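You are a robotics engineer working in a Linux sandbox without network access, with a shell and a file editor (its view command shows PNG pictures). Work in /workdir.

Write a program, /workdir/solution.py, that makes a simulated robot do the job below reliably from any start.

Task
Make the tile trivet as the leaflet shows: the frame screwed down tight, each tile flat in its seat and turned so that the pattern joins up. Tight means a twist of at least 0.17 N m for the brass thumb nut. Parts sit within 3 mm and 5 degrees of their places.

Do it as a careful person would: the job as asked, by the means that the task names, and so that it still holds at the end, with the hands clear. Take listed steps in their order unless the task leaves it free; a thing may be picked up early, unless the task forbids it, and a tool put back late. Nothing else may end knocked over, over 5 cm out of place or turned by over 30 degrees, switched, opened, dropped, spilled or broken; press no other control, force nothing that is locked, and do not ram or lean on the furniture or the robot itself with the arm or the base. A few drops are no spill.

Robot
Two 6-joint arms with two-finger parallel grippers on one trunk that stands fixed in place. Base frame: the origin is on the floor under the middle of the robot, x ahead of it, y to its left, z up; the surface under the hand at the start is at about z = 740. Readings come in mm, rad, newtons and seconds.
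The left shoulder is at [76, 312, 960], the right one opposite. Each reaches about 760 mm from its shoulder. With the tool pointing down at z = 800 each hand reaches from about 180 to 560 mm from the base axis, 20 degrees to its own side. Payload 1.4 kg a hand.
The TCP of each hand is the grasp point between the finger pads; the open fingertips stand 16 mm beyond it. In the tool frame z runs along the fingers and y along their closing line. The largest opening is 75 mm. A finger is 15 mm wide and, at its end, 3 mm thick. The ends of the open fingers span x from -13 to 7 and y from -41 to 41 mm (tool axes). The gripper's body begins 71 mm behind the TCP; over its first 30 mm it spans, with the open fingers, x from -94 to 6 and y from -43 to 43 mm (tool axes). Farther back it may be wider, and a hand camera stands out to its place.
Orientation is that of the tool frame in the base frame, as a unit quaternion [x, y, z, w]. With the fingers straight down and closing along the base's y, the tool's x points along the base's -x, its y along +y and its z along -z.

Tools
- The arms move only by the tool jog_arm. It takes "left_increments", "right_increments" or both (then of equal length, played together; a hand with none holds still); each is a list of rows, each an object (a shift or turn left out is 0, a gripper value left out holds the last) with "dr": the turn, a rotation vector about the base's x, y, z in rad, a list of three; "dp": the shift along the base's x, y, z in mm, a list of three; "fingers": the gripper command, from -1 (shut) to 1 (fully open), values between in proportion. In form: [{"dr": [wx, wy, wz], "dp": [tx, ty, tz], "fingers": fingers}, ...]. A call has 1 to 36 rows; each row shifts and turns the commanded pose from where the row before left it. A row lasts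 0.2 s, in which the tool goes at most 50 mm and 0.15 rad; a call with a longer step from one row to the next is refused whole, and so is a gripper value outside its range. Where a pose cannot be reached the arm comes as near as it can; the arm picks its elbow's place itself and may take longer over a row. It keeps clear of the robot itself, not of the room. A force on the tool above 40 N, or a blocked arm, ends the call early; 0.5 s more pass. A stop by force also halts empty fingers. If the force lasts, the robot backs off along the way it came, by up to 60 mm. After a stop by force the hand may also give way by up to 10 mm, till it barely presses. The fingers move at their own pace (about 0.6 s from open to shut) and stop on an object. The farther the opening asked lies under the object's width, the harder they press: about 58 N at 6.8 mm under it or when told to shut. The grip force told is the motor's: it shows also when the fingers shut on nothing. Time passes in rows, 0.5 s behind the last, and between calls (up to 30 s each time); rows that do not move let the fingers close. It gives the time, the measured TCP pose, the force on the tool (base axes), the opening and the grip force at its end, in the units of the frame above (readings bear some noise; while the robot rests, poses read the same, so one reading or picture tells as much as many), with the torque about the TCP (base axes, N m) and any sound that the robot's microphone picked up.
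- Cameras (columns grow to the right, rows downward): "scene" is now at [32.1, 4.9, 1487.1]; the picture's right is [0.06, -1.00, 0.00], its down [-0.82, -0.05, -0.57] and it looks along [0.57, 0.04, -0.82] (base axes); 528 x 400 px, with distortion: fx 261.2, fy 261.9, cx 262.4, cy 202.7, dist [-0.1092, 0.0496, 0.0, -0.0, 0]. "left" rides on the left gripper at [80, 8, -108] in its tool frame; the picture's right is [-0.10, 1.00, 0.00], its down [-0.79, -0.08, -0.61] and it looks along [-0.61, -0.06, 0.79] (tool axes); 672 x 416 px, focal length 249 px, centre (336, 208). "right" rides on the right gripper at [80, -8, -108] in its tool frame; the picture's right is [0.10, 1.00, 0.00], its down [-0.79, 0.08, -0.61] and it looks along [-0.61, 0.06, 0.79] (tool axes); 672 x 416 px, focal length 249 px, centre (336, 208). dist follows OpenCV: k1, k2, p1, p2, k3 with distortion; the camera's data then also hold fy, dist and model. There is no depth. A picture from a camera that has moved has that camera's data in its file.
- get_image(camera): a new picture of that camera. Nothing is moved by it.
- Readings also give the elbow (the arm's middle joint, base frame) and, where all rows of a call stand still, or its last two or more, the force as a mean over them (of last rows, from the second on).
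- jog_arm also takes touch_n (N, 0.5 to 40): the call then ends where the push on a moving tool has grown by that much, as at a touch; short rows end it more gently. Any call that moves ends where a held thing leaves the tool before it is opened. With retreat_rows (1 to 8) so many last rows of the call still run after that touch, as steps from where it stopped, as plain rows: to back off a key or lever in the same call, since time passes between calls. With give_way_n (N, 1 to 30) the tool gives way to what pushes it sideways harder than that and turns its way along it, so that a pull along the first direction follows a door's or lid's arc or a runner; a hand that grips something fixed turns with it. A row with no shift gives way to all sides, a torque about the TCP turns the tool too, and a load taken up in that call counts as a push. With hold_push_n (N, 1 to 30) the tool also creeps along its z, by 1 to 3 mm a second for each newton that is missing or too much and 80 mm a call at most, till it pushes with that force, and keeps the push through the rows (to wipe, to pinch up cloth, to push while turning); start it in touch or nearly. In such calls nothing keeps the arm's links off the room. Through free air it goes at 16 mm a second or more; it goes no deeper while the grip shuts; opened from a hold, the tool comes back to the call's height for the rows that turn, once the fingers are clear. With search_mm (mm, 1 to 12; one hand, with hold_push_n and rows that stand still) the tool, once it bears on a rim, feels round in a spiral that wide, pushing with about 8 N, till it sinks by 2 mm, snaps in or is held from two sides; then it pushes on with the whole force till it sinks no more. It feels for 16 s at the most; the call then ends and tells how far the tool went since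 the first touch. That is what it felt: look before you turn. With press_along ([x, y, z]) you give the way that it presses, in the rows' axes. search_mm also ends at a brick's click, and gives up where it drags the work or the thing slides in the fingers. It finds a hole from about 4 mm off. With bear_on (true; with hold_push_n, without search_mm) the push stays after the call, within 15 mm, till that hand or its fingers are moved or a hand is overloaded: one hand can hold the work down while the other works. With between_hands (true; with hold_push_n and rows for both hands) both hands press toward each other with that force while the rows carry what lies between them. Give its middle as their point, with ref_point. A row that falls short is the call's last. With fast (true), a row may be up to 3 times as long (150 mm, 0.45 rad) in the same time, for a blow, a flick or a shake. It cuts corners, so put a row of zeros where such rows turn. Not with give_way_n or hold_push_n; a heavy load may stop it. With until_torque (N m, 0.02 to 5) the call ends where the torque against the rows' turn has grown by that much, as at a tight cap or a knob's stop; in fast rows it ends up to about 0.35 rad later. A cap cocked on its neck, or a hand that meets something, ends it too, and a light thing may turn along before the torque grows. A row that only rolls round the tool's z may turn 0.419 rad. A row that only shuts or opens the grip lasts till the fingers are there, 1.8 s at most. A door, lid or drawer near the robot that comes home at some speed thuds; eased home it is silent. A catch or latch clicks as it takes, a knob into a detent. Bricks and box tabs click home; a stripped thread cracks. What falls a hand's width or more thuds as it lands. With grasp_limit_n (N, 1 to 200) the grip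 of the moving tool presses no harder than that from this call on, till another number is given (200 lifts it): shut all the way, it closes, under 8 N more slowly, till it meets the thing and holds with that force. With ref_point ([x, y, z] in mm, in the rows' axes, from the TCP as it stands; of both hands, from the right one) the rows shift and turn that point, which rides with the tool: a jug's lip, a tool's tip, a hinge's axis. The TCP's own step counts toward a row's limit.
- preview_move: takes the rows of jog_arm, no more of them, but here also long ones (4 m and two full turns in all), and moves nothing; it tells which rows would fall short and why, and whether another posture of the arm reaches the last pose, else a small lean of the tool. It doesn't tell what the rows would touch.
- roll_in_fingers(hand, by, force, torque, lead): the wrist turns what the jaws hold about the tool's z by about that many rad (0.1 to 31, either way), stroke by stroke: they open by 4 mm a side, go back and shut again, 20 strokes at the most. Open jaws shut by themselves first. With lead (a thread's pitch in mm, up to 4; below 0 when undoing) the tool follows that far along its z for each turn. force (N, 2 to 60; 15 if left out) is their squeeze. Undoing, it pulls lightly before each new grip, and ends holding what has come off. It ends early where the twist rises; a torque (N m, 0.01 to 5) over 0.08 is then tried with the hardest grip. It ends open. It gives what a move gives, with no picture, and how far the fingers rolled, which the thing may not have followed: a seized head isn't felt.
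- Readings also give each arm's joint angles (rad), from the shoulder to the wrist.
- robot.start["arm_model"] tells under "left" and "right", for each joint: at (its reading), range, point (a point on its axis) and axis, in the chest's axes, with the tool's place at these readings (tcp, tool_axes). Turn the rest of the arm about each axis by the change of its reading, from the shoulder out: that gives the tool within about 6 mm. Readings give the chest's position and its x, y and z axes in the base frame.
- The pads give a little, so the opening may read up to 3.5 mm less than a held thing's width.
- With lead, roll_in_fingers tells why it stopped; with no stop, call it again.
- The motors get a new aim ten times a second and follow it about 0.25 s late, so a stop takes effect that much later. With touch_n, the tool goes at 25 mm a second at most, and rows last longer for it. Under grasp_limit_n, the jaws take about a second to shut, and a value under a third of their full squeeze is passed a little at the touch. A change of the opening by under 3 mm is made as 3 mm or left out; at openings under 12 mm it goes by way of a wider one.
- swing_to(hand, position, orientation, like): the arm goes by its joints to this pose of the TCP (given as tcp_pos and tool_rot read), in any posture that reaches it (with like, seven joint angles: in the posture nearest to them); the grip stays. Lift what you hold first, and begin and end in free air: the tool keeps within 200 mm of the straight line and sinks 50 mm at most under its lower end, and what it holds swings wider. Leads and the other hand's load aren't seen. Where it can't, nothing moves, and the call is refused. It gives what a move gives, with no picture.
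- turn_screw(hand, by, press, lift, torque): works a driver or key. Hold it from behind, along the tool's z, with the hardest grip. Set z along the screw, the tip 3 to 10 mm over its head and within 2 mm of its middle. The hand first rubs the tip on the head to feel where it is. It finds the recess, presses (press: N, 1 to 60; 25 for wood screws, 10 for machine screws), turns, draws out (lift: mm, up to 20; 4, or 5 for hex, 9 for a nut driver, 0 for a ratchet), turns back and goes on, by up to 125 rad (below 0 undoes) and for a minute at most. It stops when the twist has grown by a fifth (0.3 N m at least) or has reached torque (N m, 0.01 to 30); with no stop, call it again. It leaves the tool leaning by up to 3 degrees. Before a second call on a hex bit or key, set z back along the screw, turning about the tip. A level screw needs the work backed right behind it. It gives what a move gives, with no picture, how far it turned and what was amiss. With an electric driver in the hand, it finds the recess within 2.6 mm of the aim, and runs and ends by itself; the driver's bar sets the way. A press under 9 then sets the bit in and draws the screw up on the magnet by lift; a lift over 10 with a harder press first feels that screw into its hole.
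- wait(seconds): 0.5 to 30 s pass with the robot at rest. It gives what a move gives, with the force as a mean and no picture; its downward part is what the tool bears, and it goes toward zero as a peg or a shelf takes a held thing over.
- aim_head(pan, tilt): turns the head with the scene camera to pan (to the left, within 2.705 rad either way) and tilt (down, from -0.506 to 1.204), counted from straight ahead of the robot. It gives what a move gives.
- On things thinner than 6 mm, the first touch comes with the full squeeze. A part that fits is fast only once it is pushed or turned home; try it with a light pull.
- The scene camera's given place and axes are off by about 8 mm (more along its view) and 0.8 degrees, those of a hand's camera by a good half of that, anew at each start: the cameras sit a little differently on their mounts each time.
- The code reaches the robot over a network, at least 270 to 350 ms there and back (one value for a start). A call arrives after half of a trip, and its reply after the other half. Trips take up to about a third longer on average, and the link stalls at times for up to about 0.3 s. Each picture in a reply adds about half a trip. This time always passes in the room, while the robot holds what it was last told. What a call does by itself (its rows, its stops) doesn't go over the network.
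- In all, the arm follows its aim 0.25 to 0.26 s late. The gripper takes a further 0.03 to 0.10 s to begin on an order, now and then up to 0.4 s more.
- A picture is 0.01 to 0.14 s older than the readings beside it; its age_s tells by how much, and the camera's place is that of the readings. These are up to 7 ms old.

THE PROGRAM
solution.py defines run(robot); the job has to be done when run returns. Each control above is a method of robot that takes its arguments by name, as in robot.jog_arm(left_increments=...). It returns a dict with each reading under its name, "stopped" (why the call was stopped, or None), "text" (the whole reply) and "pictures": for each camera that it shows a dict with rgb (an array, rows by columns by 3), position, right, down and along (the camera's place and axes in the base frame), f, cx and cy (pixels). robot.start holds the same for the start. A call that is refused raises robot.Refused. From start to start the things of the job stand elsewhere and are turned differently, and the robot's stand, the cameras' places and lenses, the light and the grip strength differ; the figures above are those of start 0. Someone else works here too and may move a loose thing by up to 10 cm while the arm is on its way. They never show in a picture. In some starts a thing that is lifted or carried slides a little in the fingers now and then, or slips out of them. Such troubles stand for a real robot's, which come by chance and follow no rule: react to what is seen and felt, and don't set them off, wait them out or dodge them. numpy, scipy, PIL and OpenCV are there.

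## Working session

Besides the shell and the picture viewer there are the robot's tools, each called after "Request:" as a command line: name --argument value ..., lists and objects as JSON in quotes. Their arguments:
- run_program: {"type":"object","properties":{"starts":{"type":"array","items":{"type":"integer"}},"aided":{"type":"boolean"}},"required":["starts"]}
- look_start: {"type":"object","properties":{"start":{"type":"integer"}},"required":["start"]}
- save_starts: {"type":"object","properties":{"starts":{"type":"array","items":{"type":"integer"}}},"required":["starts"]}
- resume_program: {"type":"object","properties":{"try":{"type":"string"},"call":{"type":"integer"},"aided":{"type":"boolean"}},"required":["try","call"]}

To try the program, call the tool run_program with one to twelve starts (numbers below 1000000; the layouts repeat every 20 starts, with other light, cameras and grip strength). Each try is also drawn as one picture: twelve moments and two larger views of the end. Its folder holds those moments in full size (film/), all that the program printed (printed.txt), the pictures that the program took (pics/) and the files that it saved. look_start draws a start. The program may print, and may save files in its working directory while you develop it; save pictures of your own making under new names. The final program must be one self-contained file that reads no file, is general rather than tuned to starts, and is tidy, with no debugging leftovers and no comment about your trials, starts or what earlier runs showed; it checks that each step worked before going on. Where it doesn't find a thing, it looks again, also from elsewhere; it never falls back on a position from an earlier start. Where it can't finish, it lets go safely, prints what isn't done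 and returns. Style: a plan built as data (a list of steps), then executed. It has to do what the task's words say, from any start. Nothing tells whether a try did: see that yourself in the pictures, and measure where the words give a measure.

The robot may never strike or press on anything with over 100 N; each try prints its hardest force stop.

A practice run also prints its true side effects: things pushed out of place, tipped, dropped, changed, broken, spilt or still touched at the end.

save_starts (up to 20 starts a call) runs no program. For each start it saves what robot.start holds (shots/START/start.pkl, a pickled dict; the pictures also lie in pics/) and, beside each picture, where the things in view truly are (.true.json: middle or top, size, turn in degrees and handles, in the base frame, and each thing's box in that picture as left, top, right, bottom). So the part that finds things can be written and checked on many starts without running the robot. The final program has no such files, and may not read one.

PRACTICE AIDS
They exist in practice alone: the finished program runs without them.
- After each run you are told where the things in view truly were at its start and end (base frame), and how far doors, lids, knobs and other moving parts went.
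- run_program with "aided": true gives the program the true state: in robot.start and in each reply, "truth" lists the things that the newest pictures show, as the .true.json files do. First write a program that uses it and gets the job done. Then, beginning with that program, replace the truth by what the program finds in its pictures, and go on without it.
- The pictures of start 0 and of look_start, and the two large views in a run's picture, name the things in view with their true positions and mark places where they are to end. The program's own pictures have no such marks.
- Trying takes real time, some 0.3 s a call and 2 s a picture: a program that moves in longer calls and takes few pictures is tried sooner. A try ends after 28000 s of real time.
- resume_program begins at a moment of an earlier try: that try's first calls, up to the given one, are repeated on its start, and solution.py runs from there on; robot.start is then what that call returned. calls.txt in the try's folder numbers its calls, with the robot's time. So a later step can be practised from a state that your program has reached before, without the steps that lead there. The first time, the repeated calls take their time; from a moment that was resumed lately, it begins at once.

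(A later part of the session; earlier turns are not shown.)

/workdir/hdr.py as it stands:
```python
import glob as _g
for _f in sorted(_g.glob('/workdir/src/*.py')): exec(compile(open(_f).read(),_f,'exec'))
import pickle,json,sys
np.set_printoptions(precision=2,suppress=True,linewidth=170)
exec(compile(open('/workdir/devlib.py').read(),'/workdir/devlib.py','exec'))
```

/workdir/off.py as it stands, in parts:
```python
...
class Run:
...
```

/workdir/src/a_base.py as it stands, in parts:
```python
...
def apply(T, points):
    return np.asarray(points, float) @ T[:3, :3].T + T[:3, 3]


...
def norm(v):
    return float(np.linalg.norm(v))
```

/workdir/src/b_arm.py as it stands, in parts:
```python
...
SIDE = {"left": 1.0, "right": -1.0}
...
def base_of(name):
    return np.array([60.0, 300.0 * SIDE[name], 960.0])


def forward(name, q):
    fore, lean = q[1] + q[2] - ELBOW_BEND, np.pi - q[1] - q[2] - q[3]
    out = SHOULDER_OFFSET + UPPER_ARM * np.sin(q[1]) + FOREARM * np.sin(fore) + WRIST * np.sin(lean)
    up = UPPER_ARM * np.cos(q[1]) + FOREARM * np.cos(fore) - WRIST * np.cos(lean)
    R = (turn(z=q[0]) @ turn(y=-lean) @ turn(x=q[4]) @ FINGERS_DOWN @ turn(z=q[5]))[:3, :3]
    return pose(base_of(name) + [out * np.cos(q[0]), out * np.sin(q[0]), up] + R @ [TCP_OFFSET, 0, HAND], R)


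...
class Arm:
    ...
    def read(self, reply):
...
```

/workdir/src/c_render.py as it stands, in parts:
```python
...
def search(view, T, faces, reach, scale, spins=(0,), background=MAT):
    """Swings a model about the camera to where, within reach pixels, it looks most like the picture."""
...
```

View /workdir/v/o.png

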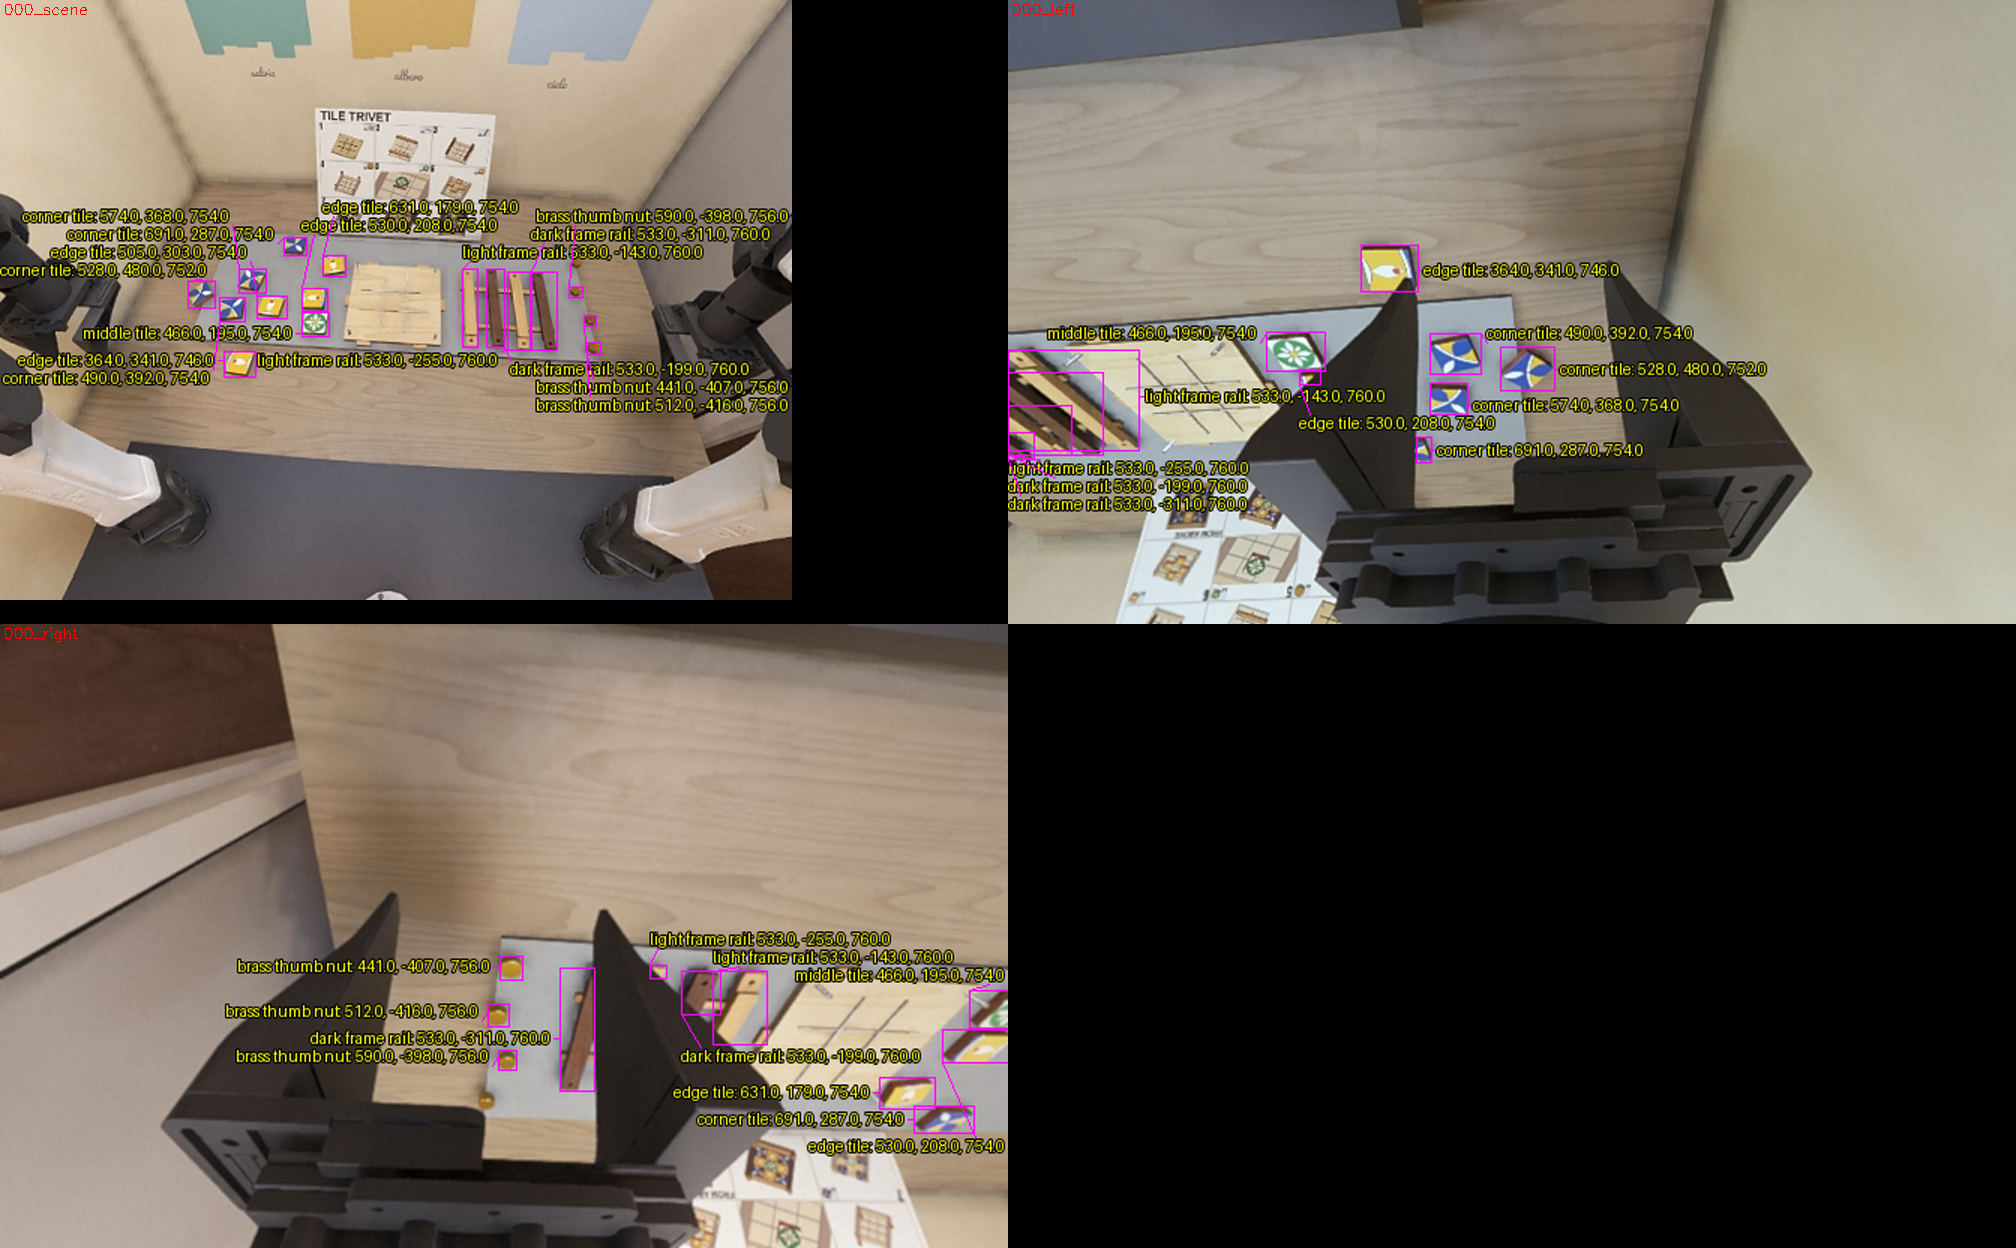

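```bash
cd /workdir && cat > t10.py <<'EOF'
exec(open('/workdir/off.py').read())
import re
good=[];bad=[]
def pts(hand,q):
    T=forward(hand,q)
    cam=apply(T,[83,0,-112]); 
    el=base_of(hand)+np.r_[(20+264*np.sin(q[1]))*np.array([np.cos(q[0]),np.sin(q[0])]),264*np.cos(q[1])]
    return np.r_[cam,apply(T,[-44,0,-166]),apply(T,[0,43,-85]),apply(T,[0,-43,-85]),el,q]
for d in sorted(glob.glob('/workdir/runs/03*_*')):
    try: r=Run(d.split('/')[-1])
    except Exception as e: continue
    for m in r.R['moves']:
        n,hand,q0,c,q,_=m
        t=r.calls[n-1][2].get('text','')
        if "robot's body" in t:
            mm=re.search(r'row (\d+) \(.*short by ([\d.]+)',t)
            rows=len(r.calls[n-1][1][hand+'_increments'])
            bad.append((d[-2:],n,hand,int(mm.group(1)),rows,float(mm.group(2)),pts(hand,q),pts(hand,c[-1])))
        elif 'out of reach' not in t:
            good.append((hand,pts(hand,q),pts(hand,c[-1])))
pickle.dump((good,bad),open('/tmp/body.pkl','wb'))
np.set_printoptions(precision=0,suppress=True,linewidth=200)
for b in bad: print(*b[:6],'cam',b[6][:3],'cmdcam',b[7][:3],'elbow',b[6][12:15],'q0 %.2f'%b[6][15])
G=np.array([g[1] for g in good])
for zlo,zhi in ((740,780),(780,800),(800,820),(820,840),(840,860),(860,880),(880,900),(900,940),(940,1000),(1000,1200)):
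    s=G[(G[:,2]>=zlo)&(G[:,2]<zhi)]
    if len(s): 
        o=np.argsort(s[:,0])[:4]; print(zlo,zhi,len(s),[s[i,:3].round().tolist() for i in o])
print(max(-SIDE[g[0]]*g[1][15] for g in good))
EOF
python3 t10.py
```

```text
41 591 right 15 19 9.0 cam [ 182. -407.  868.] cmdcam [ 182. -405.  857.] elbow [  82. -319. 1224.] q0 -0.71
41 593 right 1 8 8.0 cam [ 182. -407.  867.] cmdcam [ 183. -419.  828.] elbow [  82. -319. 1224.] q0 -0.70
41 595 right 7 12 4.0 cam [ 178. -403.  870.] cmdcam [ 183. -419.  827.] elbow [  77. -314. 1224.] q0 -0.70
41 597 right 7 15 5.0 cam [ 173. -396.  872.] cmdcam [ 183. -420.  808.] elbow [  71. -309. 1224.] q0 -0.69
42 1026 right 22 26 7.0 cam [ 155. -229.  873.] cmdcam [ 157. -228.  862.] elbow [  26. -313. 1218.] q0 0.36
42 1046 right 16 20 7.0 cam [ 144. -276.  965.] cmdcam [ 136. -269.  957.] elbow [  13. -311. 1215.] q0 0.23
42 1052 left 5 10 9.0 cam [ 295. -215.  968.] cmdcam [ 259. -231.  925.] elbow [ 113.   34. 1042.] q0 -1.37
42 1054 left 9 15 4.0 cam [ 300. -213.  962.] cmdcam [ 260. -233.  919.] elbow [ 116.   35. 1041.] q0 -1.36
42 1056 left 9 17 6.0 cam [ 313. -207.  945.] cmdcam [ 262. -234.  902.] elbow [ 122.   36. 1040.] q0 -1.34
42 1085 right 16 20 9.0 cam [ 145. -278.  966.] cmdcam [ 136. -269.  957.] elbow [  14. -311. 1215.] q0 0.23
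42 1101 left 5 10 8.0 cam [ 302. -215.  975.] cmdcam [ 271. -234.  928.] elbow [ 115.   36. 1047.] q0 -1.37
42 1103 left 10 15 6.0 cam [ 304. -218.  975.] cmdcam [ 272. -234.  927.] elbow [ 116.   37. 1047.] q0 -1.36
42 1105 left 13 18 6.0 cam [ 306. -222.  952.] cmdcam [ 272. -236.  907.] elbow [ 117.   32. 1034.] q0 -1.36
42 1107 left 9 14 6.0 cam [ 308. -220.  946.] cmdcam [ 272. -236.  907.] elbow [ 118.   32. 1033.] q0 -1.36
42 1109 left 9 14 6.0 cam [ 314. -217.  934.] cmdcam [ 273. -237.  908.] elbow [ 121.   32. 1028.] q0 -1.35
42 1111 left 7 14 4.0 cam [ 320. -210.  924.] cmdcam [ 269. -236.  905.] elbow [ 125.   30. 1019.] q0 -1.33
42 1134 left 27 35 9.0 cam [ 296. -177.  967.] cmdcam [ 260. -221.  950.] elbow [ 113.   45. 1069.] q0 -1.36
46 1186 left 4 8 4.0 cam [175. 283. 868.] cmdcam [178. 282. 863.] elbow [ 105.  308. 1223.] q0 0.17
46 1188 left 1 6 7.0 cam [176. 283. 868.] cmdcam [177. 283. 861.] elbow [ 105.  308. 1223.] q0 0.17
46 1190 left 1 8 6.0 cam [175. 283. 868.] cmdcam [178. 282. 848.] elbow [ 105.  308. 1223.] q0 0.17
46 1192 left 4 8 3.0 cam [172. 283. 868.] cmdcam [178. 282. 848.] elbow [ 104.  308. 1223.] q0 0.17
46 1194 left 4 8 4.0 cam [170. 280. 870.] cmdcam [178. 282. 848.] elbow [ 101.  307. 1223.] q0 0.17
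46 1196 left 5 8 3.0 cam [172. 280. 867.] cmdcam [178. 282. 848.] elbow [ 102.  307. 1223.] q0 0.17
46 1208 left 21 26 9.0 cam [153. 266. 873.] cmdcam [153. 265. 857.] elbow [ -23.  299. 1203.] q0 0.01
46 1212 left 19 22 3.0 cam [152. 265. 873.] cmdcam [153. 266. 857.] elbow [ -29.  300. 1200.] q0 0.00
46 1214 left 2 9 10.0 cam [148. 265. 870.] cmdcam [155. 267. 822.] elbow [ -31.  300. 1199.] q0 0.00
46 1220 left 1 19 7.0 cam [139. 265. 913.] cmdcam [ 143.  465. 1092.] elbow [ -80.  299. 1170.] q0 0.01
46 1222 left 2 27 19.0 cam [149. 204. 874.] cmdcam [220. 424. 903.] elbow [   1.  327. 1210.] q0 -0.43
46 1231 left 10 16 6.0 cam [123. 342. 991.] cmdcam [103. 318. 961.] elbow [ -11.  278. 1207.] q0 0.30
49 1047 right 19 24 8.0 cam [178.  14. 873.] cmdcam [178.  15. 859.] elbow [ 131. -185. 1198.] q0 1.01
49 1049 right 1 8 10.0 cam [178.  14. 873.] cmdcam [179.  14. 829.] elbow [ 131. -185. 1198.] q0 1.01
49 1051 right 6 12 5.0 cam [177.  12. 872.] cmdcam [179.  15. 826.] elbow [ 131. -185. 1198.] q0 1.01
49 1053 right 7 14 6.0 cam [175.   7. 872.] cmdcam [179.  14. 814.] elbow [ 131. -185. 1198.] q0 1.01
49 1055 right 9 14 6.0 cam [173.   5. 877.] cmdcam [180.  15. 813.] elbow [ 130. -188. 1199.] q0 1.01
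49 1057 right 9 15 4.0 cam [169.  -2. 879.] cmdcam [179.  14. 814.] elbow [ 129. -189. 1200.] q0 1.01
49 1059 right 12 17 5.0 cam [165.  -8. 879.] cmdcam [179.  14. 814.] elbow [ 128. -190. 1200.] q0 1.01
49 1067 right 27 34 9.0 cam [187.  -4. 862.] cmdcam [174.  11. 842.] elbow [ 127. -196. 1203.] q0 1.00
49 1069 right 4 9 10.0 cam [187.  -7. 839.] cmdcam [172.  14. 812.] elbow [ 134. -186. 1197.] q0 1.00
51 849 right 16 23 5.0 cam [294.  11. 949.] cmdcam [277.  31. 936.] elbow [ 132.  -83. 1122.] q0 1.25
51 851 right 3 8 11.0 cam [296.   8. 943.] cmdcam [271.  29. 907.] elbow [ 134.  -84. 1122.] q0 1.24
51 873 right 17 26 2.0 cam [275. -26. 952.] cmdcam [275.  14. 937.] elbow [ 126. -110. 1152.] q0 1.24
51 875 right 6 10 7.0 cam [272. -28. 932.] cmdcam [271.  15. 909.] elbow [ 130.  -97. 1138.] q0 1.24
51 877 right 11 11 4.0 cam [271. -27. 927.] cmdcam [270.  13. 907.] elbow [ 130.  -94. 1135.] q0 1.24
51 897 right 17 26 2.0 cam [281. -33. 950.] cmdcam [282.   8. 938.] elbow [ 126. -120. 1160.] q0 1.22
51 899 right 6 10 4.0 cam [279. -32. 924.] cmdcam [280.   8. 908.] elbow [ 132. -103. 1143.] q0 1.22
51 905 right 6 9 3.0 cam [275. -29. 906.] cmdcam [276.  10. 892.] elbow [ 134.  -90. 1129.] q0 1.23
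51 907 right 10 10 5.0 cam [276. -24. 901.] cmdcam [278.   9. 891.] elbow [ 134.  -86. 1124.] q0 1.24
52 754 right 1 2 4.0 cam [282.  -9. 899.] cmdcam [281.  -9. 900.] elbow [ 141.  -65. 1092.] q0 1.24
52 1279 left 24 32 31.0 cam [181.  -5. 860.] cmdcam [186.  -7. 806.] elbow [ 125.  194. 1202.] q0 -1.02
52 1281 left 13 21 3.0 cam [182.  -5. 873.] cmdcam [187.  -8. 797.] elbow [ 120.  204. 1207.] q0 -1.01
52 1371 left 1 7 5.0 cam [182. 408. 861.] cmdcam [184. 410. 849.] elbow [ 140.  338. 1215.] q0 0.45
52 1373 left 1 7 5.0 cam [182. 408. 861.] cmdcam [183. 409. 849.] elbow [ 140.  339. 1215.] q0 0.45
52 1375 left 1 7 7.0 cam [182. 408. 861.] cmdcam [183. 409. 849.] elbow [ 140.  339. 1215.] q0 0.45
52 1377 left 1 7 7.0 cam [182. 408. 861.] cmdcam [183. 409. 849.] elbow [ 140.  339. 1215.] q0 0.45
52 1379 left 1 7 7.0 cam [182. 408. 861.] cmdcam [184. 410. 849.] elbow [ 140.  339. 1215.] q0 0.45
740 780 45 [[191.0, 138.0, 780.0], [191.0, 138.0, 779.0], [191.0, 138.0, 779.0], [192.0, 65.0, 779.0]]
780 800 381 [[188.0, 138.0, 793.0], [189.0, 140.0, 785.0], [198.0, 61.0, 797.0], [198.0, 12.0, 784.0]]
800 820 4985 [[189.0, -5.0, 816.0], [189.0, -7.0, 816.0], [190.0, -7.0, 816.0], [190.0, -6.0, 816.0]]
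820 840 1146 [[144.0, -467.0, 833.0], [145.0, -467.0, 833.0], [146.0, -467.0, 831.0], [188.0, -7.0, 829.0]]
840 860 1166 [[143.0, -466.0, 848.0], [145.0, -467.0, 850.0], [185.0, 47.0, 851.0], [187.0, 45.0, 846.0]]
860 880 1133 [[154.0, 202.0, 872.0], [165.0, -8.0, 878.0], [166.0, -484.0, 876.0], [166.0, 279.0, 880.0]]
880 900 1469 [[166.0, 279.0, 880.0], [176.0, 280.0, 897.0], [185.0, -228.0, 898.0], [185.0, 405.0, 893.0]]
900 940 1253 [[139.0, 265.0, 913.0], [148.0, -36.0, 922.0], [157.0, 277.0, 932.0], [160.0, -376.0, 921.0]]
940 1000 100 [[221.0, -250.0, 953.0], [222.0, -384.0, 953.0], [228.0, -246.0, 963.0], [231.0, 77.0, 979.0]]
1000 1200 379 [[118.0, -445.0, 1087.0], [119.0, -445.0, 1085.0], [119.0, -446.0, 1087.0], [119.0, -446.0, 1087.0]]
1.3804132191633662
```

```bash
cd /workdir && cat > t11.py <<'EOF'
exec(open('/workdir/hdr.py').read())
good,bad=pickle.load(open('/tmp/body.pkl','rb'))
np.set_printoptions(precision=0,suppress=True,linewidth=200)
P=np.array([[83,0,-112],[-44,0,-120],[-44,0,-166],[-94,43,-85],[-94,-43,-85],[0,43,-85],[0,-43,-85],[-44,50,-110],[-44,-50,-110]])
def dist(p):
    b=np.c_[p[:,0]-160,np.abs(p[:,1])-430,p[:,2]-845]
    return np.linalg.norm(np.maximum(b,0),axis=1)+np.minimum(b.max(1),0)
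def col(hand,p):
    b=np.c_[np.hypot(p[:,0]-60,p[:,1]-300*SIDE[hand]),np.maximum(p[:,2]-990,0)]
    return np.linalg.norm(b,axis=1)
for b in bad:
    q=b[6][15:]; T=forward(b[2],q); p=apply(T,P)
    print(*b[:3],dist(p),col(b[2],p)[:3],'wrist',p[2], 'q',np.round(q,2).tolist())
D=np.array([dist(apply(forward(g[0],g[1][15:]),P)) for g in good])
print('good min',np.sort(D,axis=0)[:8])
C=np.array([col(g[0],apply(forward(g[0],g[1][15:]),P)) for g in good])
print('good col',np.sort(C,axis=0)[:8])
for g in sorted(good,key=lambda g:SIDE[g[0]]*g[1][15])[:40:2]:
    q=g[1][15:]; print(g[0],np.round(q,2).tolist(),dist(apply(forward(g[0],q),P)))
EOF
python3 t11.py | awk 'NR<=57 && NR%2==1 || NR>57'
```

```text
41 591 right [ 32. 147. 162. 205. 191. 122.  98. 163. 143.] [163. 267. 243.] wrist [ 245. -458.  980.] q [-0.71, 0.03, 2.58, -0.01, -0.04, -0.0]
41 595 right [ 30. 143. 160. 201. 187. 118.  93. 160. 139.] [156. 261. 238.] wrist [ 242. -453.  981.] q [-0.7, 0.01, 2.59, 0.0, -0.04, -0.0]
42 1026 right [ 28. 141. 159. 188. 186.  94.  92. 141. 138.] [118. 211. 188.] wrist [ 236. -233.  985.] q [0.36, -0.21, 2.76, 0.09, -0.18, 0.34]
42 1052 left [183.  57.  78.  25.  21. 108. 100.  61.  52.] [566. 545. 536.] wrist [ 165. -225.  923.] q [-1.37, 1.25, 0.74, 0.91, 0.71, 1.77]
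42 1056 left [183.  58.  61.  42.  37. 115. 109.  65.  58.] [567. 541. 532.] wrist [ 183. -218.  902.] q [-1.34, 1.26, 0.81, 0.84, 0.7, 1.8]
42 1101 left [193.  70.  94.  24.  20. 115. 107.  73.  61.] [569. 546. 537.] wrist [ 170. -225.  939.] q [-1.37, 1.24, 0.72, 0.94, 0.64, 1.77]
42 1105 left [181.  54.  73.  24.  22. 106. 100.  59.  50.] [577. 551. 541.] wrist [ 172. -229.  917.] q [-1.36, 1.29, 0.7, 0.89, 0.62, 1.8]
42 1109 left [177.  51.  60.  29.  26. 107. 103.  57.  52.] [576. 547. 538.] wrist [ 180. -224.  902.] q [-1.35, 1.31, 0.72, 0.89, 0.6, 1.8]
42 1134 left [183.  62.  87.  27.  12. 113.  93.  72.  48.] [532. 525. 517.] wrist [ 166. -207.  931.] q [-1.36, 1.15, 0.92, 0.9, 0.66, 1.6]
46 1188 left [ 28. 136. 154. 154. 195.  71. 113. 111. 156.] [117. 225. 216.] wrist [272. 336. 951.] q [0.17, 0.1, 2.63, 0.2, 0.11, -0.34]
46 1192 left [ 26. 132. 152. 149. 191.  67. 110. 107. 153.] [114. 222. 213.] wrist [270. 337. 950.] q [0.17, 0.09, 2.63, 0.21, 0.13, -0.35]
46 1196 left [ 25. 130. 150. 146. 189.  65. 109. 104. 151.] [113. 220. 210.] wrist [267. 336. 949.] q [0.17, 0.09, 2.65, 0.2, 0.12, -0.37]
46 1212 left [ 28. 133. 156. 153. 186.  68. 101. 115. 146.] [ 98. 178. 155.] wrist [215. 301. 991.] q [0.0, -0.43, 2.85, 0.18, 0.32, -0.45]
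46 1220 left [ 68. 163. 191. 178. 204. 100. 119. 149. 170.] [ 86. 164. 146.] wrist [ 200.  301. 1032.] q [0.01, -0.65, 2.76, 0.48, 0.32, -0.45]
46 1231 left [146. 198. 236. 206. 212. 143. 145. 188. 192.] [ 75. 196. 200.] wrist [ 236.  354. 1069.] q [0.3, -0.37, 2.44, 0.87, -0.02, 0.18]
49 1049 right [ 33. 159. 171. 207. 209. 113. 115. 157. 158.] [336. 386. 370.] wrist [256.  15. 987.] q [1.01, 0.45, 1.95, 0.37, -0.45, 0.9]
49 1053 right [ 31. 155. 169. 203. 206. 109. 112. 153. 156.] [328. 380. 367.] wrist [254.  11. 985.] q [1.01, 0.45, 1.96, 0.41, -0.46, 0.9]
49 1057 right [ 35. 155. 171. 200. 204. 106. 110. 151. 156.] [317. 372. 361.] wrist [251.   6. 990.] q [1.01, 0.43, 1.96, 0.48, -0.47, 0.91]
49 1067 right [ 32. 159. 167. 210. 212. 118. 120. 158. 160.] [322. 372. 355.] wrist [252.  -1. 984.] q [1.0, 0.4, 2.05, 0.28, -0.55, 0.86]
51 849 right [170.  69.  96.  -2.  57.  73. 123.  48.  94.] [389. 415. 428.] wrist [196. 106. 934.] q [1.25, 0.91, 1.38, 1.17, -0.41, -1.07]
51 873 right [157.  79. 110.   7.  68.  64. 127.  50. 108.] [348. 400. 407.] wrist [192.  84. 950.] q [1.24, 0.76, 1.59, 0.96, -0.4, -0.92]
51 877 right [138.  57.  80.  -2.  68.  48. 117.  21.  94.] [346. 399. 408.] wrist [192.  86. 918.] q [1.24, 0.84, 1.58, 0.94, -0.42, -0.88]
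51 899 right [142.  65.  91.  -0.  70.  52. 121.  30. 101.] [346. 399. 406.] wrist [199.  81. 928.] q [1.22, 0.8, 1.61, 0.9, -0.34, -0.92]
51 907 right [129.  48.  60.  -2.  67.  47. 116.  11.  91.] [350. 399. 408.] wrist [194.  86. 894.] q [1.24, 0.9, 1.58, 0.88, -0.41, -0.92]
52 1279 left [ 25. 153. 161. 204. 204. 112. 112. 152. 153.] [328. 373. 355.] wrist [247.  -2. 981.] q [-1.02, 0.41, 2.06, 0.24, 0.53, -0.89]
52 1371 left [ 27. 153. 165. 204. 204. 111. 110. 155. 154.] [163. 268. 259.] wrist [293. 412. 943.] q [0.45, 0.26, 2.46, 0.22, -0.13, 0.42]
52 1375 left [ 27. 153. 165. 203. 203. 111. 110. 154. 153.] [163. 268. 259.] wrist [293. 412. 943.] q [0.45, 0.26, 2.46, 0.22, -0.13, 0.42]
52 1379 left [ 27. 153. 165. 203. 203. 111. 110. 154. 153.] [163. 267. 258.] wrist [293. 412. 943.] q [0.45, 0.26, 2.46, 0.22, -0.13, 0.42]
 [25. 47. 41. -2. 18. 36. 41. 11. 45.]
 [27. 48. 42. -1. 18. 36. 41. 11. 46.]
 [27. 50. 42. -1. 19. 37. 41. 12. 46.]
 [27. 51. 43. -0. 31. 38. 42. 12. 56.]
 [27. 51. 51. -0. 44. 47. 42. 12. 57.]
 [27. 51. 53. -0. 59. 47. 45. 12. 59.]
 [28. 51. 53.  0. 59. 47. 54. 13. 62.]]
good col [[ 86. 164. 146. 173. 215. 135. 165. 152. 175.]
 [100. 182. 167. 174. 215. 140. 165. 154. 176.]
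 [108. 205. 194. 174. 215. 158. 165. 162. 176.]
 [109. 206. 196. 174. 215. 159. 165. 166. 176.]
 [113. 207. 196. 175. 216. 160. 165. 167. 176.]
 [118. 207. 196. 176. 216. 160. 165. 167. 176.]
 [125. 207. 197. 195. 216. 161. 166. 168. 176.]
 [129. 207. 198. 202. 217. 161. 167. 168. 177.]]
left [-1.38, 1.25, 0.68, 0.98, 0.7, 1.82] [193.  69.  96.  20.  19. 112. 108.  70.  64.]
left [-1.38, 1.24, 0.69, 0.95, 0.68, 1.76] [196.  74. 100.  25.  18. 118. 108.  78.  64.]
left [-1.33, 1.34, 0.68, 0.93, 0.61, 1.77] [179.  55.  55.  37.  31. 113. 106.  64.  56.]
left [-1.25, 1.2, 1.0, 0.13, -0.05, 0.04] [ 63.  89.  98. 147.  72. 124.  41. 136.  44.]
left [-1.25, 1.2, 1.0, 0.11, -0.06, 0.04] [ 64.  90.  99. 148.  74. 125.  41. 137.  46.]
left [-1.25, 1.13, 0.98, 0.22, -0.05, 0.04] [ 63. 111. 128. 165. 103. 126.  45. 150.  75.]
left [-1.24, 1.17, 1.0, 0.15, -0.06, 0.04] [ 64.  98. 111. 154.  85. 125.  42. 141.  57.]
right [1.24, 0.93, 1.56, 0.88, -0.42, -0.92] [126.  47.  53.  -2.  67.  47. 115.  11.  90.]
left [-1.24, 1.25, 0.75, 0.92, 0.7, 1.79] [235. 111. 106.  96.  82. 172. 157. 124. 106.]
left [-1.24, 1.33, 0.69, 0.95, 0.61, 1.77] [222. 102.  90.  89.  75. 164. 149. 116.  99.]
right [1.24, 0.89, 1.58, 0.87, -0.43, -0.91] [132.  51.  65.   1.  70.  49. 117.  13.  93.]
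right [1.24, 0.89, 1.58, 0.88, -0.42, -0.9] [130.  50.  64.   1.  70.  47. 117.  12.  92.]
right [1.24, 0.9, 1.56, 0.9, -0.42, -0.89] [131.  51.  63.   1.  71.  48. 117.  12.  93.]
right [1.24, 0.93, 1.42, 1.09, -0.41, -1.07] [160.  61.  82.   0.  61.  65. 123.  33.  93.]
right [1.24, 1.05, 1.44, 1.03, -0.56, -0.91] [134.  55.  42.  11.  77.  58. 124.  21.  98.]
right [1.23, 0.87, 1.6, 0.86, -0.4, -0.93] [132.  51.  67.  -1.  68.  48. 117.  12.  92.]
right [1.23, 0.99, 1.41, 1.08, -0.39, -1.04] [151.  55.  67.  -0.  63.  60. 122.  22.  93.]
right [1.23, 0.85, 1.58, 0.91, -0.38, -0.91] [139.  58.  80.  -0.  69.  50. 119.  21.  96.]
right [1.23, 1.0, 1.46, 1.06, -0.55, -0.93] [144.  58.  54.  13.  79.  61. 127.  23. 100.]
right [1.21, 0.91, 1.51, 1.09, -0.53, -0.95] [160.  66.  78.  13.  80.  67. 131.  32. 104.]
```

```bash
cd /workdir && cat tb.py && export OMP_NUM_THREADS=1 OPENBLAS_NUM_THREADS=1 && python3 tb.py '032_start5[16]' x | head -120
```

```text
exec(open('/workdir/off.py').read())
import re
for name in sys.argv[1].split(','):
    r=Run(name); L=open(r.d+'/log.txt').read().split('\n'); seats={s.name:s for s in SEATS}
    st=pickle.load(open(sorted(glob.glob(r.d+'/state*.pkl'),key=lambda f:int(f.split('state')[-1][:-4]))[3],'rb')); B=st['board']
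    for i,l in enumerate(L):
        if 'TIGHTEN far' not in l: continue
        seat=seats[' '.join(l.split()[3:6])]; hand=l.split()[6]; rows=[]; az=bearing(hand,(B@seat.T)[:,3])+int(l.split()[7])*DEG
        for m in L[i+1:]:
            if 'CHECKPOINT' in m or 'TROUBLE' in m: break
            if m.split()[2]!='seated': continue
            n=int(m.split()[0]); a=r.at(n); tr=re.search(r'true brass +\[(.*?)\]',m)
            b=a['board']; P=(b['camera']@b['T']@seat.T)[:3,3]-(B@seat.T)[:3,3]; s=a['seated']; N=(s['camera']@s['T'])[:3,3]-(B@seat.T)[:3,3]
            t=np.array(eval(tr.group(1)))-0 if tr else np.zeros(3)
            rows.append(np.r_[n,(turn(z=-az)[:3,:3]@P),b['agree'],(turn(z=-az)[:3,:3]@N),s['agree'],turn(z=-az)[:3,:3]@t,b['camera'][2,3]-B[2,3]])
        if not rows: continue
        rows=np.array(rows); rows[:,9:11]-=rows[0,9:11]; rows[:,11]-=777
        print(name,l); np.set_printoptions(precision=1)
        if len(sys.argv)>2: print(rows)
        else: print('  first',rows[0,1:4],'mean',rows[1:,1:4].mean(0),'sd',rows[1:,1:4].std(0),'last',rows[-1,1:4],'true',rows[-1,9:11],'agree',rows[1:,4].mean().round(2),rows[1:,8].mean().round(2),'cam',rows[1:,12].mean().round())
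032_start5[16]  273   544 TIGHTEN far left nut left 52 -52 lean 48
[[ 276.    -0.9    2.3    1.2    0.8   -0.     1.9    6.8    0.8    0.     0.  -777.    62.7]
 [ 278.    -0.6    2.9    0.9    0.8   -0.     2.6    6.7    0.8    0.     0.  -777.    50.7]
 [ 286.    -0.1    1.9    1.2    0.8    0.3    1.6    6.7    0.8    0.     0.  -777.    48.3]
 [ 294.    -0.5    2.2    0.9    0.8    0.4    1.9    6.     0.8    0.     0.  -777.    51.3]
 [ 301.    -0.7    1.9    0.9    0.8    0.1    1.5    5.7    0.8    0.     0.  -777.    53.7]
 [ 311.    -0.4    2.2    1.2    0.8   -0.     1.7    5.7    0.8    0.     0.  -777.    48.4]
 [ 319.     0.5    2.9    1.2    0.8    1.     2.4    5.5    0.7    0.     0.  -777.    49.3]
 [ 326.    -0.3    1.8    1.6    0.8   -0.6    1.2    5.8    0.8    0.     0.  -777.    46.8]
 [ 334.    -0.     3.1    0.3    0.8    0.8    2.6    3.7    0.8    0.     0.  -777.    53.4]
 [ 342.    -2.2    3.8   -2.1    0.8   -1.4    3.2    1.     0.8    0.     0.  -777.    51.4]
 [ 352.    -2.4    3.2    1.8    0.6   -1.7    1.7    4.8    0.8    0.     0.  -777.    46.2]
 [ 360.    -1.5    2.8    1.2    0.8   -0.9    2.2    3.7    0.7    0.     0.  -777.    47.5]
 [ 367.    -1.     2.6    1.2    0.8   -0.2    2.1    3.3    0.6    0.     0.  -777.    51.6]
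 [ 375.    -0.9    2.2    1.3    0.8   -0.6    1.7    3.6    0.7    0.     0.  -777.    46. ]
 [ 383.    -0.6    2.9    1.2    0.8   -0.2    2.4    3.     0.7    0.     0.  -777.    47.7]
 [ 390.    -1.2    3.7   -0.5    0.8   -0.1    3.    -2.3    0.7    0.     0.  -777.    50.9]
 [ 398.    -1.4    2.9    1.4    0.8   -1.1    2.4    1.     0.8    0.     0.  -777.    42. ]
 [ 408.    -1.2    2.5    1.2    0.8   -1.     2.     0.1    0.7    0.     0.  -777.    45. ]
 [ 415.    -1.2    2.2    1.4    0.8   -0.8    1.7   -0.3    0.7    0.     0.  -777.    45.5]
 [ 422.    -1.2    3.5    0.9    0.8   -0.7    2.9   -1.3    0.8    0.     0.  -777.    45.9]
 [ 429.    -0.3    3.4    1.3    0.8    0.3    2.7   -0.9    0.7    0.     0.  -777.    44.6]
 [ 436.    -0.3    3.     1.6    0.8    0.1    2.5   -0.8    0.8    0.     0.  -777.    42.8]
 [ 444.    -1.7    3.5    1.2    0.8   -0.9    2.8   -1.6    0.8    0.     0.  -777.    44.3]
 [ 451.    -2.3    3.     1.2    0.8   -2.     2.3   -2.3    0.7    0.     0.  -777.    46.7]]
032_start5[16]  488  1013 TIGHTEN far right nut right 60 -56 lean 48
[[490.   -4.6   0.1   0.6   0.9  -3.7   0.6   6.    1.    0.    0.    6.   65. ]
 [492.   -5.7   0.1  -0.1   0.8  -4.4   0.5   5.2   1.    0.    0.    6.   53.5]
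 [501.   -3.9  -0.5   0.1   0.9  -3.5   0.2   5.5   1.   -0.8  -1.2   6.   51.1]
 [508.   -4.5   0.4  -0.8   0.9  -3.4   1.1   4.1   0.8  -0.8  -1.2   5.   50.6]
 [515.   -4.4  -0.3  -0.3   0.9  -3.4   0.4   4.2   0.9  -0.8  -1.2   5.   50.5]
 [522.   -5.2  -0.3  -0.1   0.9  -4.2   0.5   4.1   1.   -0.8  -1.2   5.   48.1]
 [530.   -4.    0.1  -0.4   0.9  -2.8   0.7   3.4   1.   -0.8  -1.2   4.   51.6]
 [540.   -3.6  -0.7   0.4   0.8  -2.8   0.2   3.9   0.9  -0.8  -1.2   4.   43.4]
 [549.   -4.8   1.4  -2.1   0.9  -3.9   2.1   1.2   1.   -0.8  -1.2   4.   53.4]
 [557.   -5.6  -0.1   0.5   0.8  -4.1  -0.2   3.4   1.   -0.5  -2.2   3.   46.7]
 [565.   -5.    0.   -0.2   0.9  -3.5   0.7   2.1   1.   -0.8  -1.2   3.   49.6]
 [572.   -4.6  -0.7   0.    0.9  -3.2  -0.1   2.1   0.8  -0.5  -2.2   3.   47.8]
 [579.   -4.5  -3.5   6.    0.8  -2.9  -4.2   8.    0.8  -0.5  -2.2   2.   45.9]
 [588.   -5.3  -1.2   0.    0.9  -4.3  -0.5   1.6   1.   -0.8  -1.2   2.   55.1]
 [598.   -5.   -1.   -0.    0.9  -3.7  -0.2   1.1   0.9  -0.8  -1.2   2.   47. ]
 [605.   -3.8  -0.5   0.1   0.9  -2.6   0.4   0.9   0.9   0.4  -1.9   1.   47.3]
 [612.   -5.3  -1.4   2.    0.8  -3.7  -2.2   0.1   0.7  -0.5  -2.2   1.   44. ]
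 [621.   -4.7  -0.8   0.3   0.9  -3.4  -0.1   0.5   0.9  -0.5  -2.2   1.   48.1]
 [629.   -5.1  -1.    0.3   0.9  -3.5  -0.2  -0.    0.9   0.4  -1.9   1.   46.6]
 [636.   -5.6  -1.8  -0.1   0.9  -4.6  -0.7  -0.5   0.9  -0.5  -2.2   0.   46.9]
 [643.   -6.6  -1.4   0.3   0.8  -5.3  -0.5  -1.    0.8  -0.5  -2.2   0.   44.2]
 [651.   -7.   -0.4   0.6   0.8  -5.    0.7  -0.8   0.8  -0.8  -1.2   0.   45.5]]
```

```bash
cd /workdir && for s in 49:63 52:1482; do d=runs/032_start${s%:*}; n=${s#*:}; awk -v n=$n '$1>=n-6 && $1<=n+3' $d/log.txt | cut -c1-200; echo; done
```

```text
  57   136   tip off [-0.2 2.8 -2.6 | 0.2 0.3 -0.3]
  59   138   tip off [1.0 -0.8 -0.4 | -1.1 0.1 -0.1]
  60   140   closed 49.0 53.3
  62   142   held anew 0.96 None [0.4 0.1 -0.5 | 0.5 0.2 -0.2]
  62   142   hold off [1.0 0.1 -1.5 | -0.3 0.7 0.3] 49.0

1476  2944   tip off [-0.6 1.6 -1.7 | 0.1 0.3 0.2]
1478  2946   tip off [0.9 -1.5 0.3 | 1.2 0.2 0.3]
1479  2949   closed 49.2 57.8
1481  2951   held anew 0.53 None [-0.5 0.0 0.4 | -0.5 0.1 -0.5]
1481  2951   weak held 0.53 162
1481  2951   hold off [-0.2 0.0 0.9 | 0.6 0.6 -1.0] 49.2
```

```bash
cd /workdir && export OMP_NUM_THREADS=1 OPENBLAS_NUM_THREADS=1 && python3 tb.py 032_start56 x | sed -n 20,80p; awk '/TIGHTEN far right/{f=1} f{print; if(++k>135) exit}' runs/032_start56/log.txt | grep -v seated | cut -c1-170 | tail -75
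```

```text
 [395.    1.4   3.2   1.5   0.9   1.8   2.9   1.7   0.7   0.7   0.7   0.   45.1]
 [402.    1.6   3.    1.6   0.8   2.2   2.8   1.3   0.7   0.7   0.7   0.   43.8]
 [409.    1.6   2.8   1.7   0.8   2.3   2.5   1.2   0.8   0.7   0.7   0.   42.9]
 [416.   -0.1   1.6   1.6   0.9   0.4   1.4   1.1   0.8   0.    0.    0.   46.2]
 [423.   -0.    2.5   1.3   0.8   0.6   2.4   0.8   0.8  -0.    1.4   0.   45.3]
 [430.   -0.3   1.8   1.5   0.8   0.5   1.5   1.1   0.8   0.    0.    0.   44.4]
 [437.   -0.3   2.3   1.4   0.8   0.7   2.    0.8   0.8   0.    0.    0.   43.6]
 [443.   -0.6   0.6   1.6   0.8   0.3   0.2   1.1   0.8   0.   -1.4   0.   45.2]]
032_start56  485   954 TIGHTEN far right nut right 40 -40 lean 48
[[487.   -3.4  -1.   -0.    0.9  -3.1   0.1   5.1   1.    0.    0.    6.   66.6]
 [489.   -5.2  -0.8   0.3   0.9  -4.5   0.5   5.3   0.8   0.    0.    6.   48.7]
 [497.   -4.2  -2.4   0.9   0.9  -3.3  -1.4   5.7   0.9   0.4  -0.9   6.   48. ]
 [505.   -3.4  -0.9  -0.4   0.9  -2.6   0.2   4.4   0.9   0.8  -1.8   5.   50. ]
 [513.   -4.2  -1.3  -0.4   0.9  -3.4  -0.1   4.2   0.8   0.8  -1.8   5.   47.2]
 [520.   -4.8  -0.6  -1.5   0.9  -3.6   0.5   2.7   0.8   0.8  -1.8   5.   47.7]
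 [527.   -4.3  -1.6  -0.3   0.9  -3.6  -0.5   3.7   0.9   0.8  -1.8   5.   50. ]
 [536.   -4.8  -1.6  -0.2   0.9  -4.1  -0.4   3.8   0.7   0.8  -1.8   5.   47. ]
 [543.   -5.2  -1.4   0.1   0.9  -4.   -0.2   3.8   0.6   0.8  -1.8   4.   44.3]
 [551.   -4.1  -1.2  -0.    0.9  -2.8   0.2   3.3   0.9   0.8  -1.8   4.   46.7]
 [559.   -4.3  -1.2  -0.4   0.9  -3.6  -0.1   2.9   0.9  -0.2  -2.2   4.   48.4]
 [567.   -4.5  -1.6  -0.    0.9  -3.5  -0.3   3.    0.7   0.8  -1.8   4.   45.7]
 [574.   -4.5  -1.7  -0.1   0.9  -3.7  -0.6   2.7   0.9   0.8  -1.8   4.   47.1]
 [581.   -5.1  -2.4  -0.6   0.9  -4.4  -1.2   2.    0.9   0.8  -1.8   3.   47.8]
 [589.   -4.8  -2.9   1.7   0.9  -3.8  -1.5   3.9   0.7   0.8  -1.8   3.   44.7]
 [599.   -4.9  -2.8  -0.3   0.9  -3.9  -1.4   1.7   0.9   0.8  -1.8   3.   47.3]
 [608.   -4.6  -2.1  -0.5   0.9  -3.7  -0.9   1.4   0.9   0.8  -1.8   3.   47.6]
 [616.   -5.3  -2.8  -0.1   0.9  -4.2  -1.3   1.5   0.8   0.8  -1.8   2.   43.7]
 [623.   -4.7  -2.   -0.1   0.9  -3.5  -0.5   1.3   0.8   0.8  -1.8   2.   45.7]
 [630.   -4.1  -2.4   1.8   0.9  -3.   -1.1   3.    0.6   0.8  -1.8   2.   43.9]
 [639.   -4.4  -2.6  -0.    0.9  -3.3  -1.2   1.    1.    0.8  -1.8   2.   47. ]
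 [647.   -4.6  -3.1  -0.5   0.9  -4.1  -1.7   0.4   0.9   0.8  -1.8   2.   48. ]
 [655.   -5.5  -3.    0.1   0.9  -4.4  -1.5   0.5   0.7   0.8  -1.8   1.   42.6]
 [663.   -5.4  -2.6  -0.3   0.9  -4.   -0.9  -0.1   0.8   0.8  -1.8   1.   43.2]
 [670.   -5.1  -2.9  -0.    0.9  -4.6  -1.5  -0.    0.8   0.8  -1.8   1.   44.4]
 [677.   -4.9  -2.1  -2.2   0.9  -4.4  -0.6  -2.1   0.9   0.8  -1.8   1.   47.8]
 [685.   -6.8  -3.1   0.1   0.9  -6.1  -1.5  -2.4   0.6   0.8  -1.8   1.   39.5]
 [694.   -5.1  -3.   -0.    0.8  -3.9  -1.3  -0.9   0.8   0.8  -1.8   0.   41.6]
 [701.   -5.3  -4.2   2.8   0.8  -4.1  -2.3  -0.3   0.7   0.8  -1.8   0.   41.8]
 [711.   -8.9  -5.4  -0.7   0.8  -9.2  -4.1  -2.2   0.4   0.8  -1.8   0.   45.1]
 [720.   -8.7  -4.    0.9   0.8  -8.6  -2.   -0.8   0.6   0.8  -1.8   0.   44.6]]
032_start56  729  1455 TIGHTEN far right nut right 40 -40 lean 48
[[731.   -2.9  -4.3   0.6   0.8  -1.6  -2.5  -0.7   0.8   0.    0.    0.   57.4]
 [733.   -6.9  -5.4   1.5   0.7  -7.2  -5.6  -2.9   0.4   0.    0.    0.   41.2]
 [741.   -6.9  -4.5   0.4   0.8  -5.6  -2.4  -1.2   0.6  -1.3   0.5   0.   42.8]
 [748.   -6.6  -3.    0.8   0.8  -6.1  -1.4  -0.5   0.6  -1.7   1.5   0.   42.1]
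 [755.   -3.4  -1.   -1.3   0.8  -2.3   0.7  -2.5   0.9  -1.7   1.5   0.   62.7]
 [757.   -6.5  -1.8   1.1   0.8  -6.8   0.2  -3.1   0.6  -1.7   1.5   0.   44.2]
 [765.   -8.6  -5.    1.8   0.8  -9.   -4.3  -2.5   0.6   0.8  -1.8   0.   41.2]
 [775.   -7.4  -5.4   2.    0.8  -7.5  -4.3  -2.3   0.5   2.1  -2.4   0.   41.1]]
032_start56  785  1553 TIGHTEN far right nut right 40 -40 lean 48
[[787.   -3.2  -6.5   1.3   0.8  -2.2  -6.   -0.3   0.7   0.    0.    0.   57.1]
 [789.   -6.4  -6.9   6.1   0.7  -6.   -9.2   2.3   0.6   0.    0.    0.   42.9]
 [799.   -0.3  -4.8   0.7   0.8   0.3  -3.6  -0.9   0.8   1.3  -0.5   0.   44.6]
 [809.   -4.8  -6.3   0.6   0.8  -5.2  -4.8  -1.7   0.5  -1.3   0.5   0.   40.4]
 [817.   -3.8  -6.4  -1.6   0.8  -2.9  -4.8  -2.9   0.8  -0.9  -0.4   0.   46.3]
 [826.   -6.2  -7.4   1.8   0.7  -5.8  -9.6  -2.1   0.6   3.4  -2.9   0.   38.7]
 [834.   -2.3  -6.3   1.7   0.8  -2.2  -6.4  -0.6   0.5   4.7  -3.5   0.   41.4]]
032_start56  843  1663 TIGHTEN far right nut right 40 -40 lean 48
[[ 845.    -2.3   -7.1    3.2    0.7   -2.    -7.7    1.3    0.5    0.     0.     0.    58.3]
 [ 847.    -2.   -10.7    2.1    0.8   -1.9  -10.8   -0.1    0.6    0.     0.     0.    44.4]
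 [ 855.     0.7   -9.1    1.5    0.8    0.7   -7.3   -1.1    0.7    2.2   -0.2    0.    41.8]
 522  1030   felt 0.13 0.01 [5.2, 1.4, -0.4] 22.4
 524  1035   turned -80 height 4.3
 531  1049   felt 0.1 -0.03 [5.5, 1.4, -1.2] 22.4
 533  1054   turned -79 height 4.1
 538  1064   felt 0.12 -0.01 [5.2, 1.2, 0.0] 22.4
 540  1068   turned -79 height 3.9
 546  1080   felt 0.08 -0.04 [3.9, 0.4, -0.7] 22.4
 548  1084   turned -79 height 3.7
 554  1096   felt 0.08 -0.04 [4.8, 0.5, -0.8] 22.4
 556  1101   turned -79 height 3.4
 562  1114   felt 0.09 -0.03 [5.1, 1.2, -0.9] 22.4
 564  1118   turned -80 height 3.3
 569  1128   felt 0.12 0.01 [5.1, 1.4, -0.1] 22.4
 571  1133   turned -79 height 3.0
 576  1143   felt 0.1 -0.02 [5.3, 2.0, -1.0] 22.4
 578  1148   turned -79 height 2.8
 584  1160   felt 0.08 -0.03 [5.3, 0.8, 0.2] 22.4
 586  1166   turned -79 height 2.6
 594  1180   felt 0.11 0.0 [4.4, 2.3, -0.6] 22.4
 596  1184   turned -79 height 2.3
 603  1198   felt 0.13 0.02 [5.4, 1.1, -1.1] 22.4
 605  1203   turned -79 height 2.1
 611  1215   felt 0.11 0.0 [5.1, 0.5, -0.2] 22.4
 613  1219   turned -79 height 1.9
 618  1230   felt 0.06 -0.05 [5.1, 1.3, 0.5] 22.4
 620  1234   turned -79 height 1.7
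 625  1245   felt 0.11 0.0 [4.5, 2.0, 0.8] 22.4
 627  1250   turned -80 height 1.4
 634  1263   felt 0.1 -0.01 [4.3, 1.1, 0.1] 22.4
 636  1267   turned -79 height 1.2
 642  1280   felt 0.11 0.0 [4.9, 1.8, -1.4] 22.4
 644  1285   turned -79 height 1.0
 650  1297   felt 0.09 -0.02 [4.8, 0.3, -0.5] 22.4
 652  1302   turned -79 height 0.9
 658  1314   felt 0.1 -0.01 [4.2, 0.4, 0.1] 22.4
 660  1318   turned -80 height 0.6
 665  1329   felt 0.09 -0.02 [4.9, 2.2, 0.2] 22.4
 667  1334   turned -79 height 0.3
 672  1344   felt 0.11 0.0 [4.2, 2.3, -0.7] 22.4
 674  1348   turned -79 height 0.0
 680  1360   felt 0.12 0.01 [4.0, 0.5, -0.7] 22.4
 682  1365   turned -79 height -0.1
 689  1378   felt 0.12 0.01 [4.2, 2.2, 0.3] 22.4
 691  1383   turned -79 height -1.1
 696  1393   felt 0.12 0.01 [4.4, 1.1, -0.1] 22.4
 698  1398   turned -79 height -1.1
 706  1413   felt 0.12 0.01 [5.1, 1.3, -0.2] 22.4
 708  1418   turned -79 height -2.1
 715  1432   felt 0.31 0.2 [3.9, 0.1, -0.3] 22.1
 716  1434      then 0.09
 717  1435   turned -29 height -2.1
 723  1445 STOPPED stopped in row 7 (right hand): the held thing left the tool; the commanded pose is now the measured one
 723  1445 TROUBLE tighten the far right nut : the right arm was stopped in row 7 (right hand): the held thing left the tool; the commanded pose is now the measured one 
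 729  1455 TIGHTEN far right nut right 40 -40 lean 48
 736  1467   felt 0.3 0.2 [2.3, -1.1, 1.1] 22.1
 737  1470      then 0.27
 738  1471   turned -29 height -2.3
 743  1480   felt 0.15 0.0 [5.5, 1.1, -0.2] 22.4
 744  1482 STOPPED stopped in row 4 (right hand): the torque grew by the amount asked; the commanded pose is now the measured one
 745  1482   turned -27 height -2.1
 751  1493   unsettled [3.7 0.9 13.9 | -0.5 0.6 1.5]
 760  1508   felt 0.2 0.05 [3.5, 1.2, 0.4] 22.1
 761  1512 STOPPED stopped in row 10 (right hand): the torque grew by the amount asked; the commanded pose is now the measured one
 762  1513   turned -54 height -2.4
 770  1528   felt -0.03 -0.18 [2.1, -1.4, 0.5] 18.5
 771  1530 STOPPED stopped in row 8 (right hand): the held thing left the tool; the commanded pose is now the measured one
 772  1531   turned -45 height -3.1
 779  1543 STOPPED stopped in row 6 (right hand): the held thing left the tool; the commanded pose is now the measured one
 779  1543 TROUBLE tighten the far right nut : the right arm was stopped in row 6 (right hand): the held thing left the tool; the commanded pose is now the measured one 
 785  1553 TIGHTEN far right nut right 40 -40 lean 48
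 794  1569   felt 0.1 0.0 [5.9, 1.0, -1.9] 0.0
 796  1574   turned -80 height -3.1
 804  1589   felt 0.2 0.1 [4.7, 0.2, -0.3] 22.4
 805  1591      then 0.34
 806  1592   turned -29 height -2.5
```

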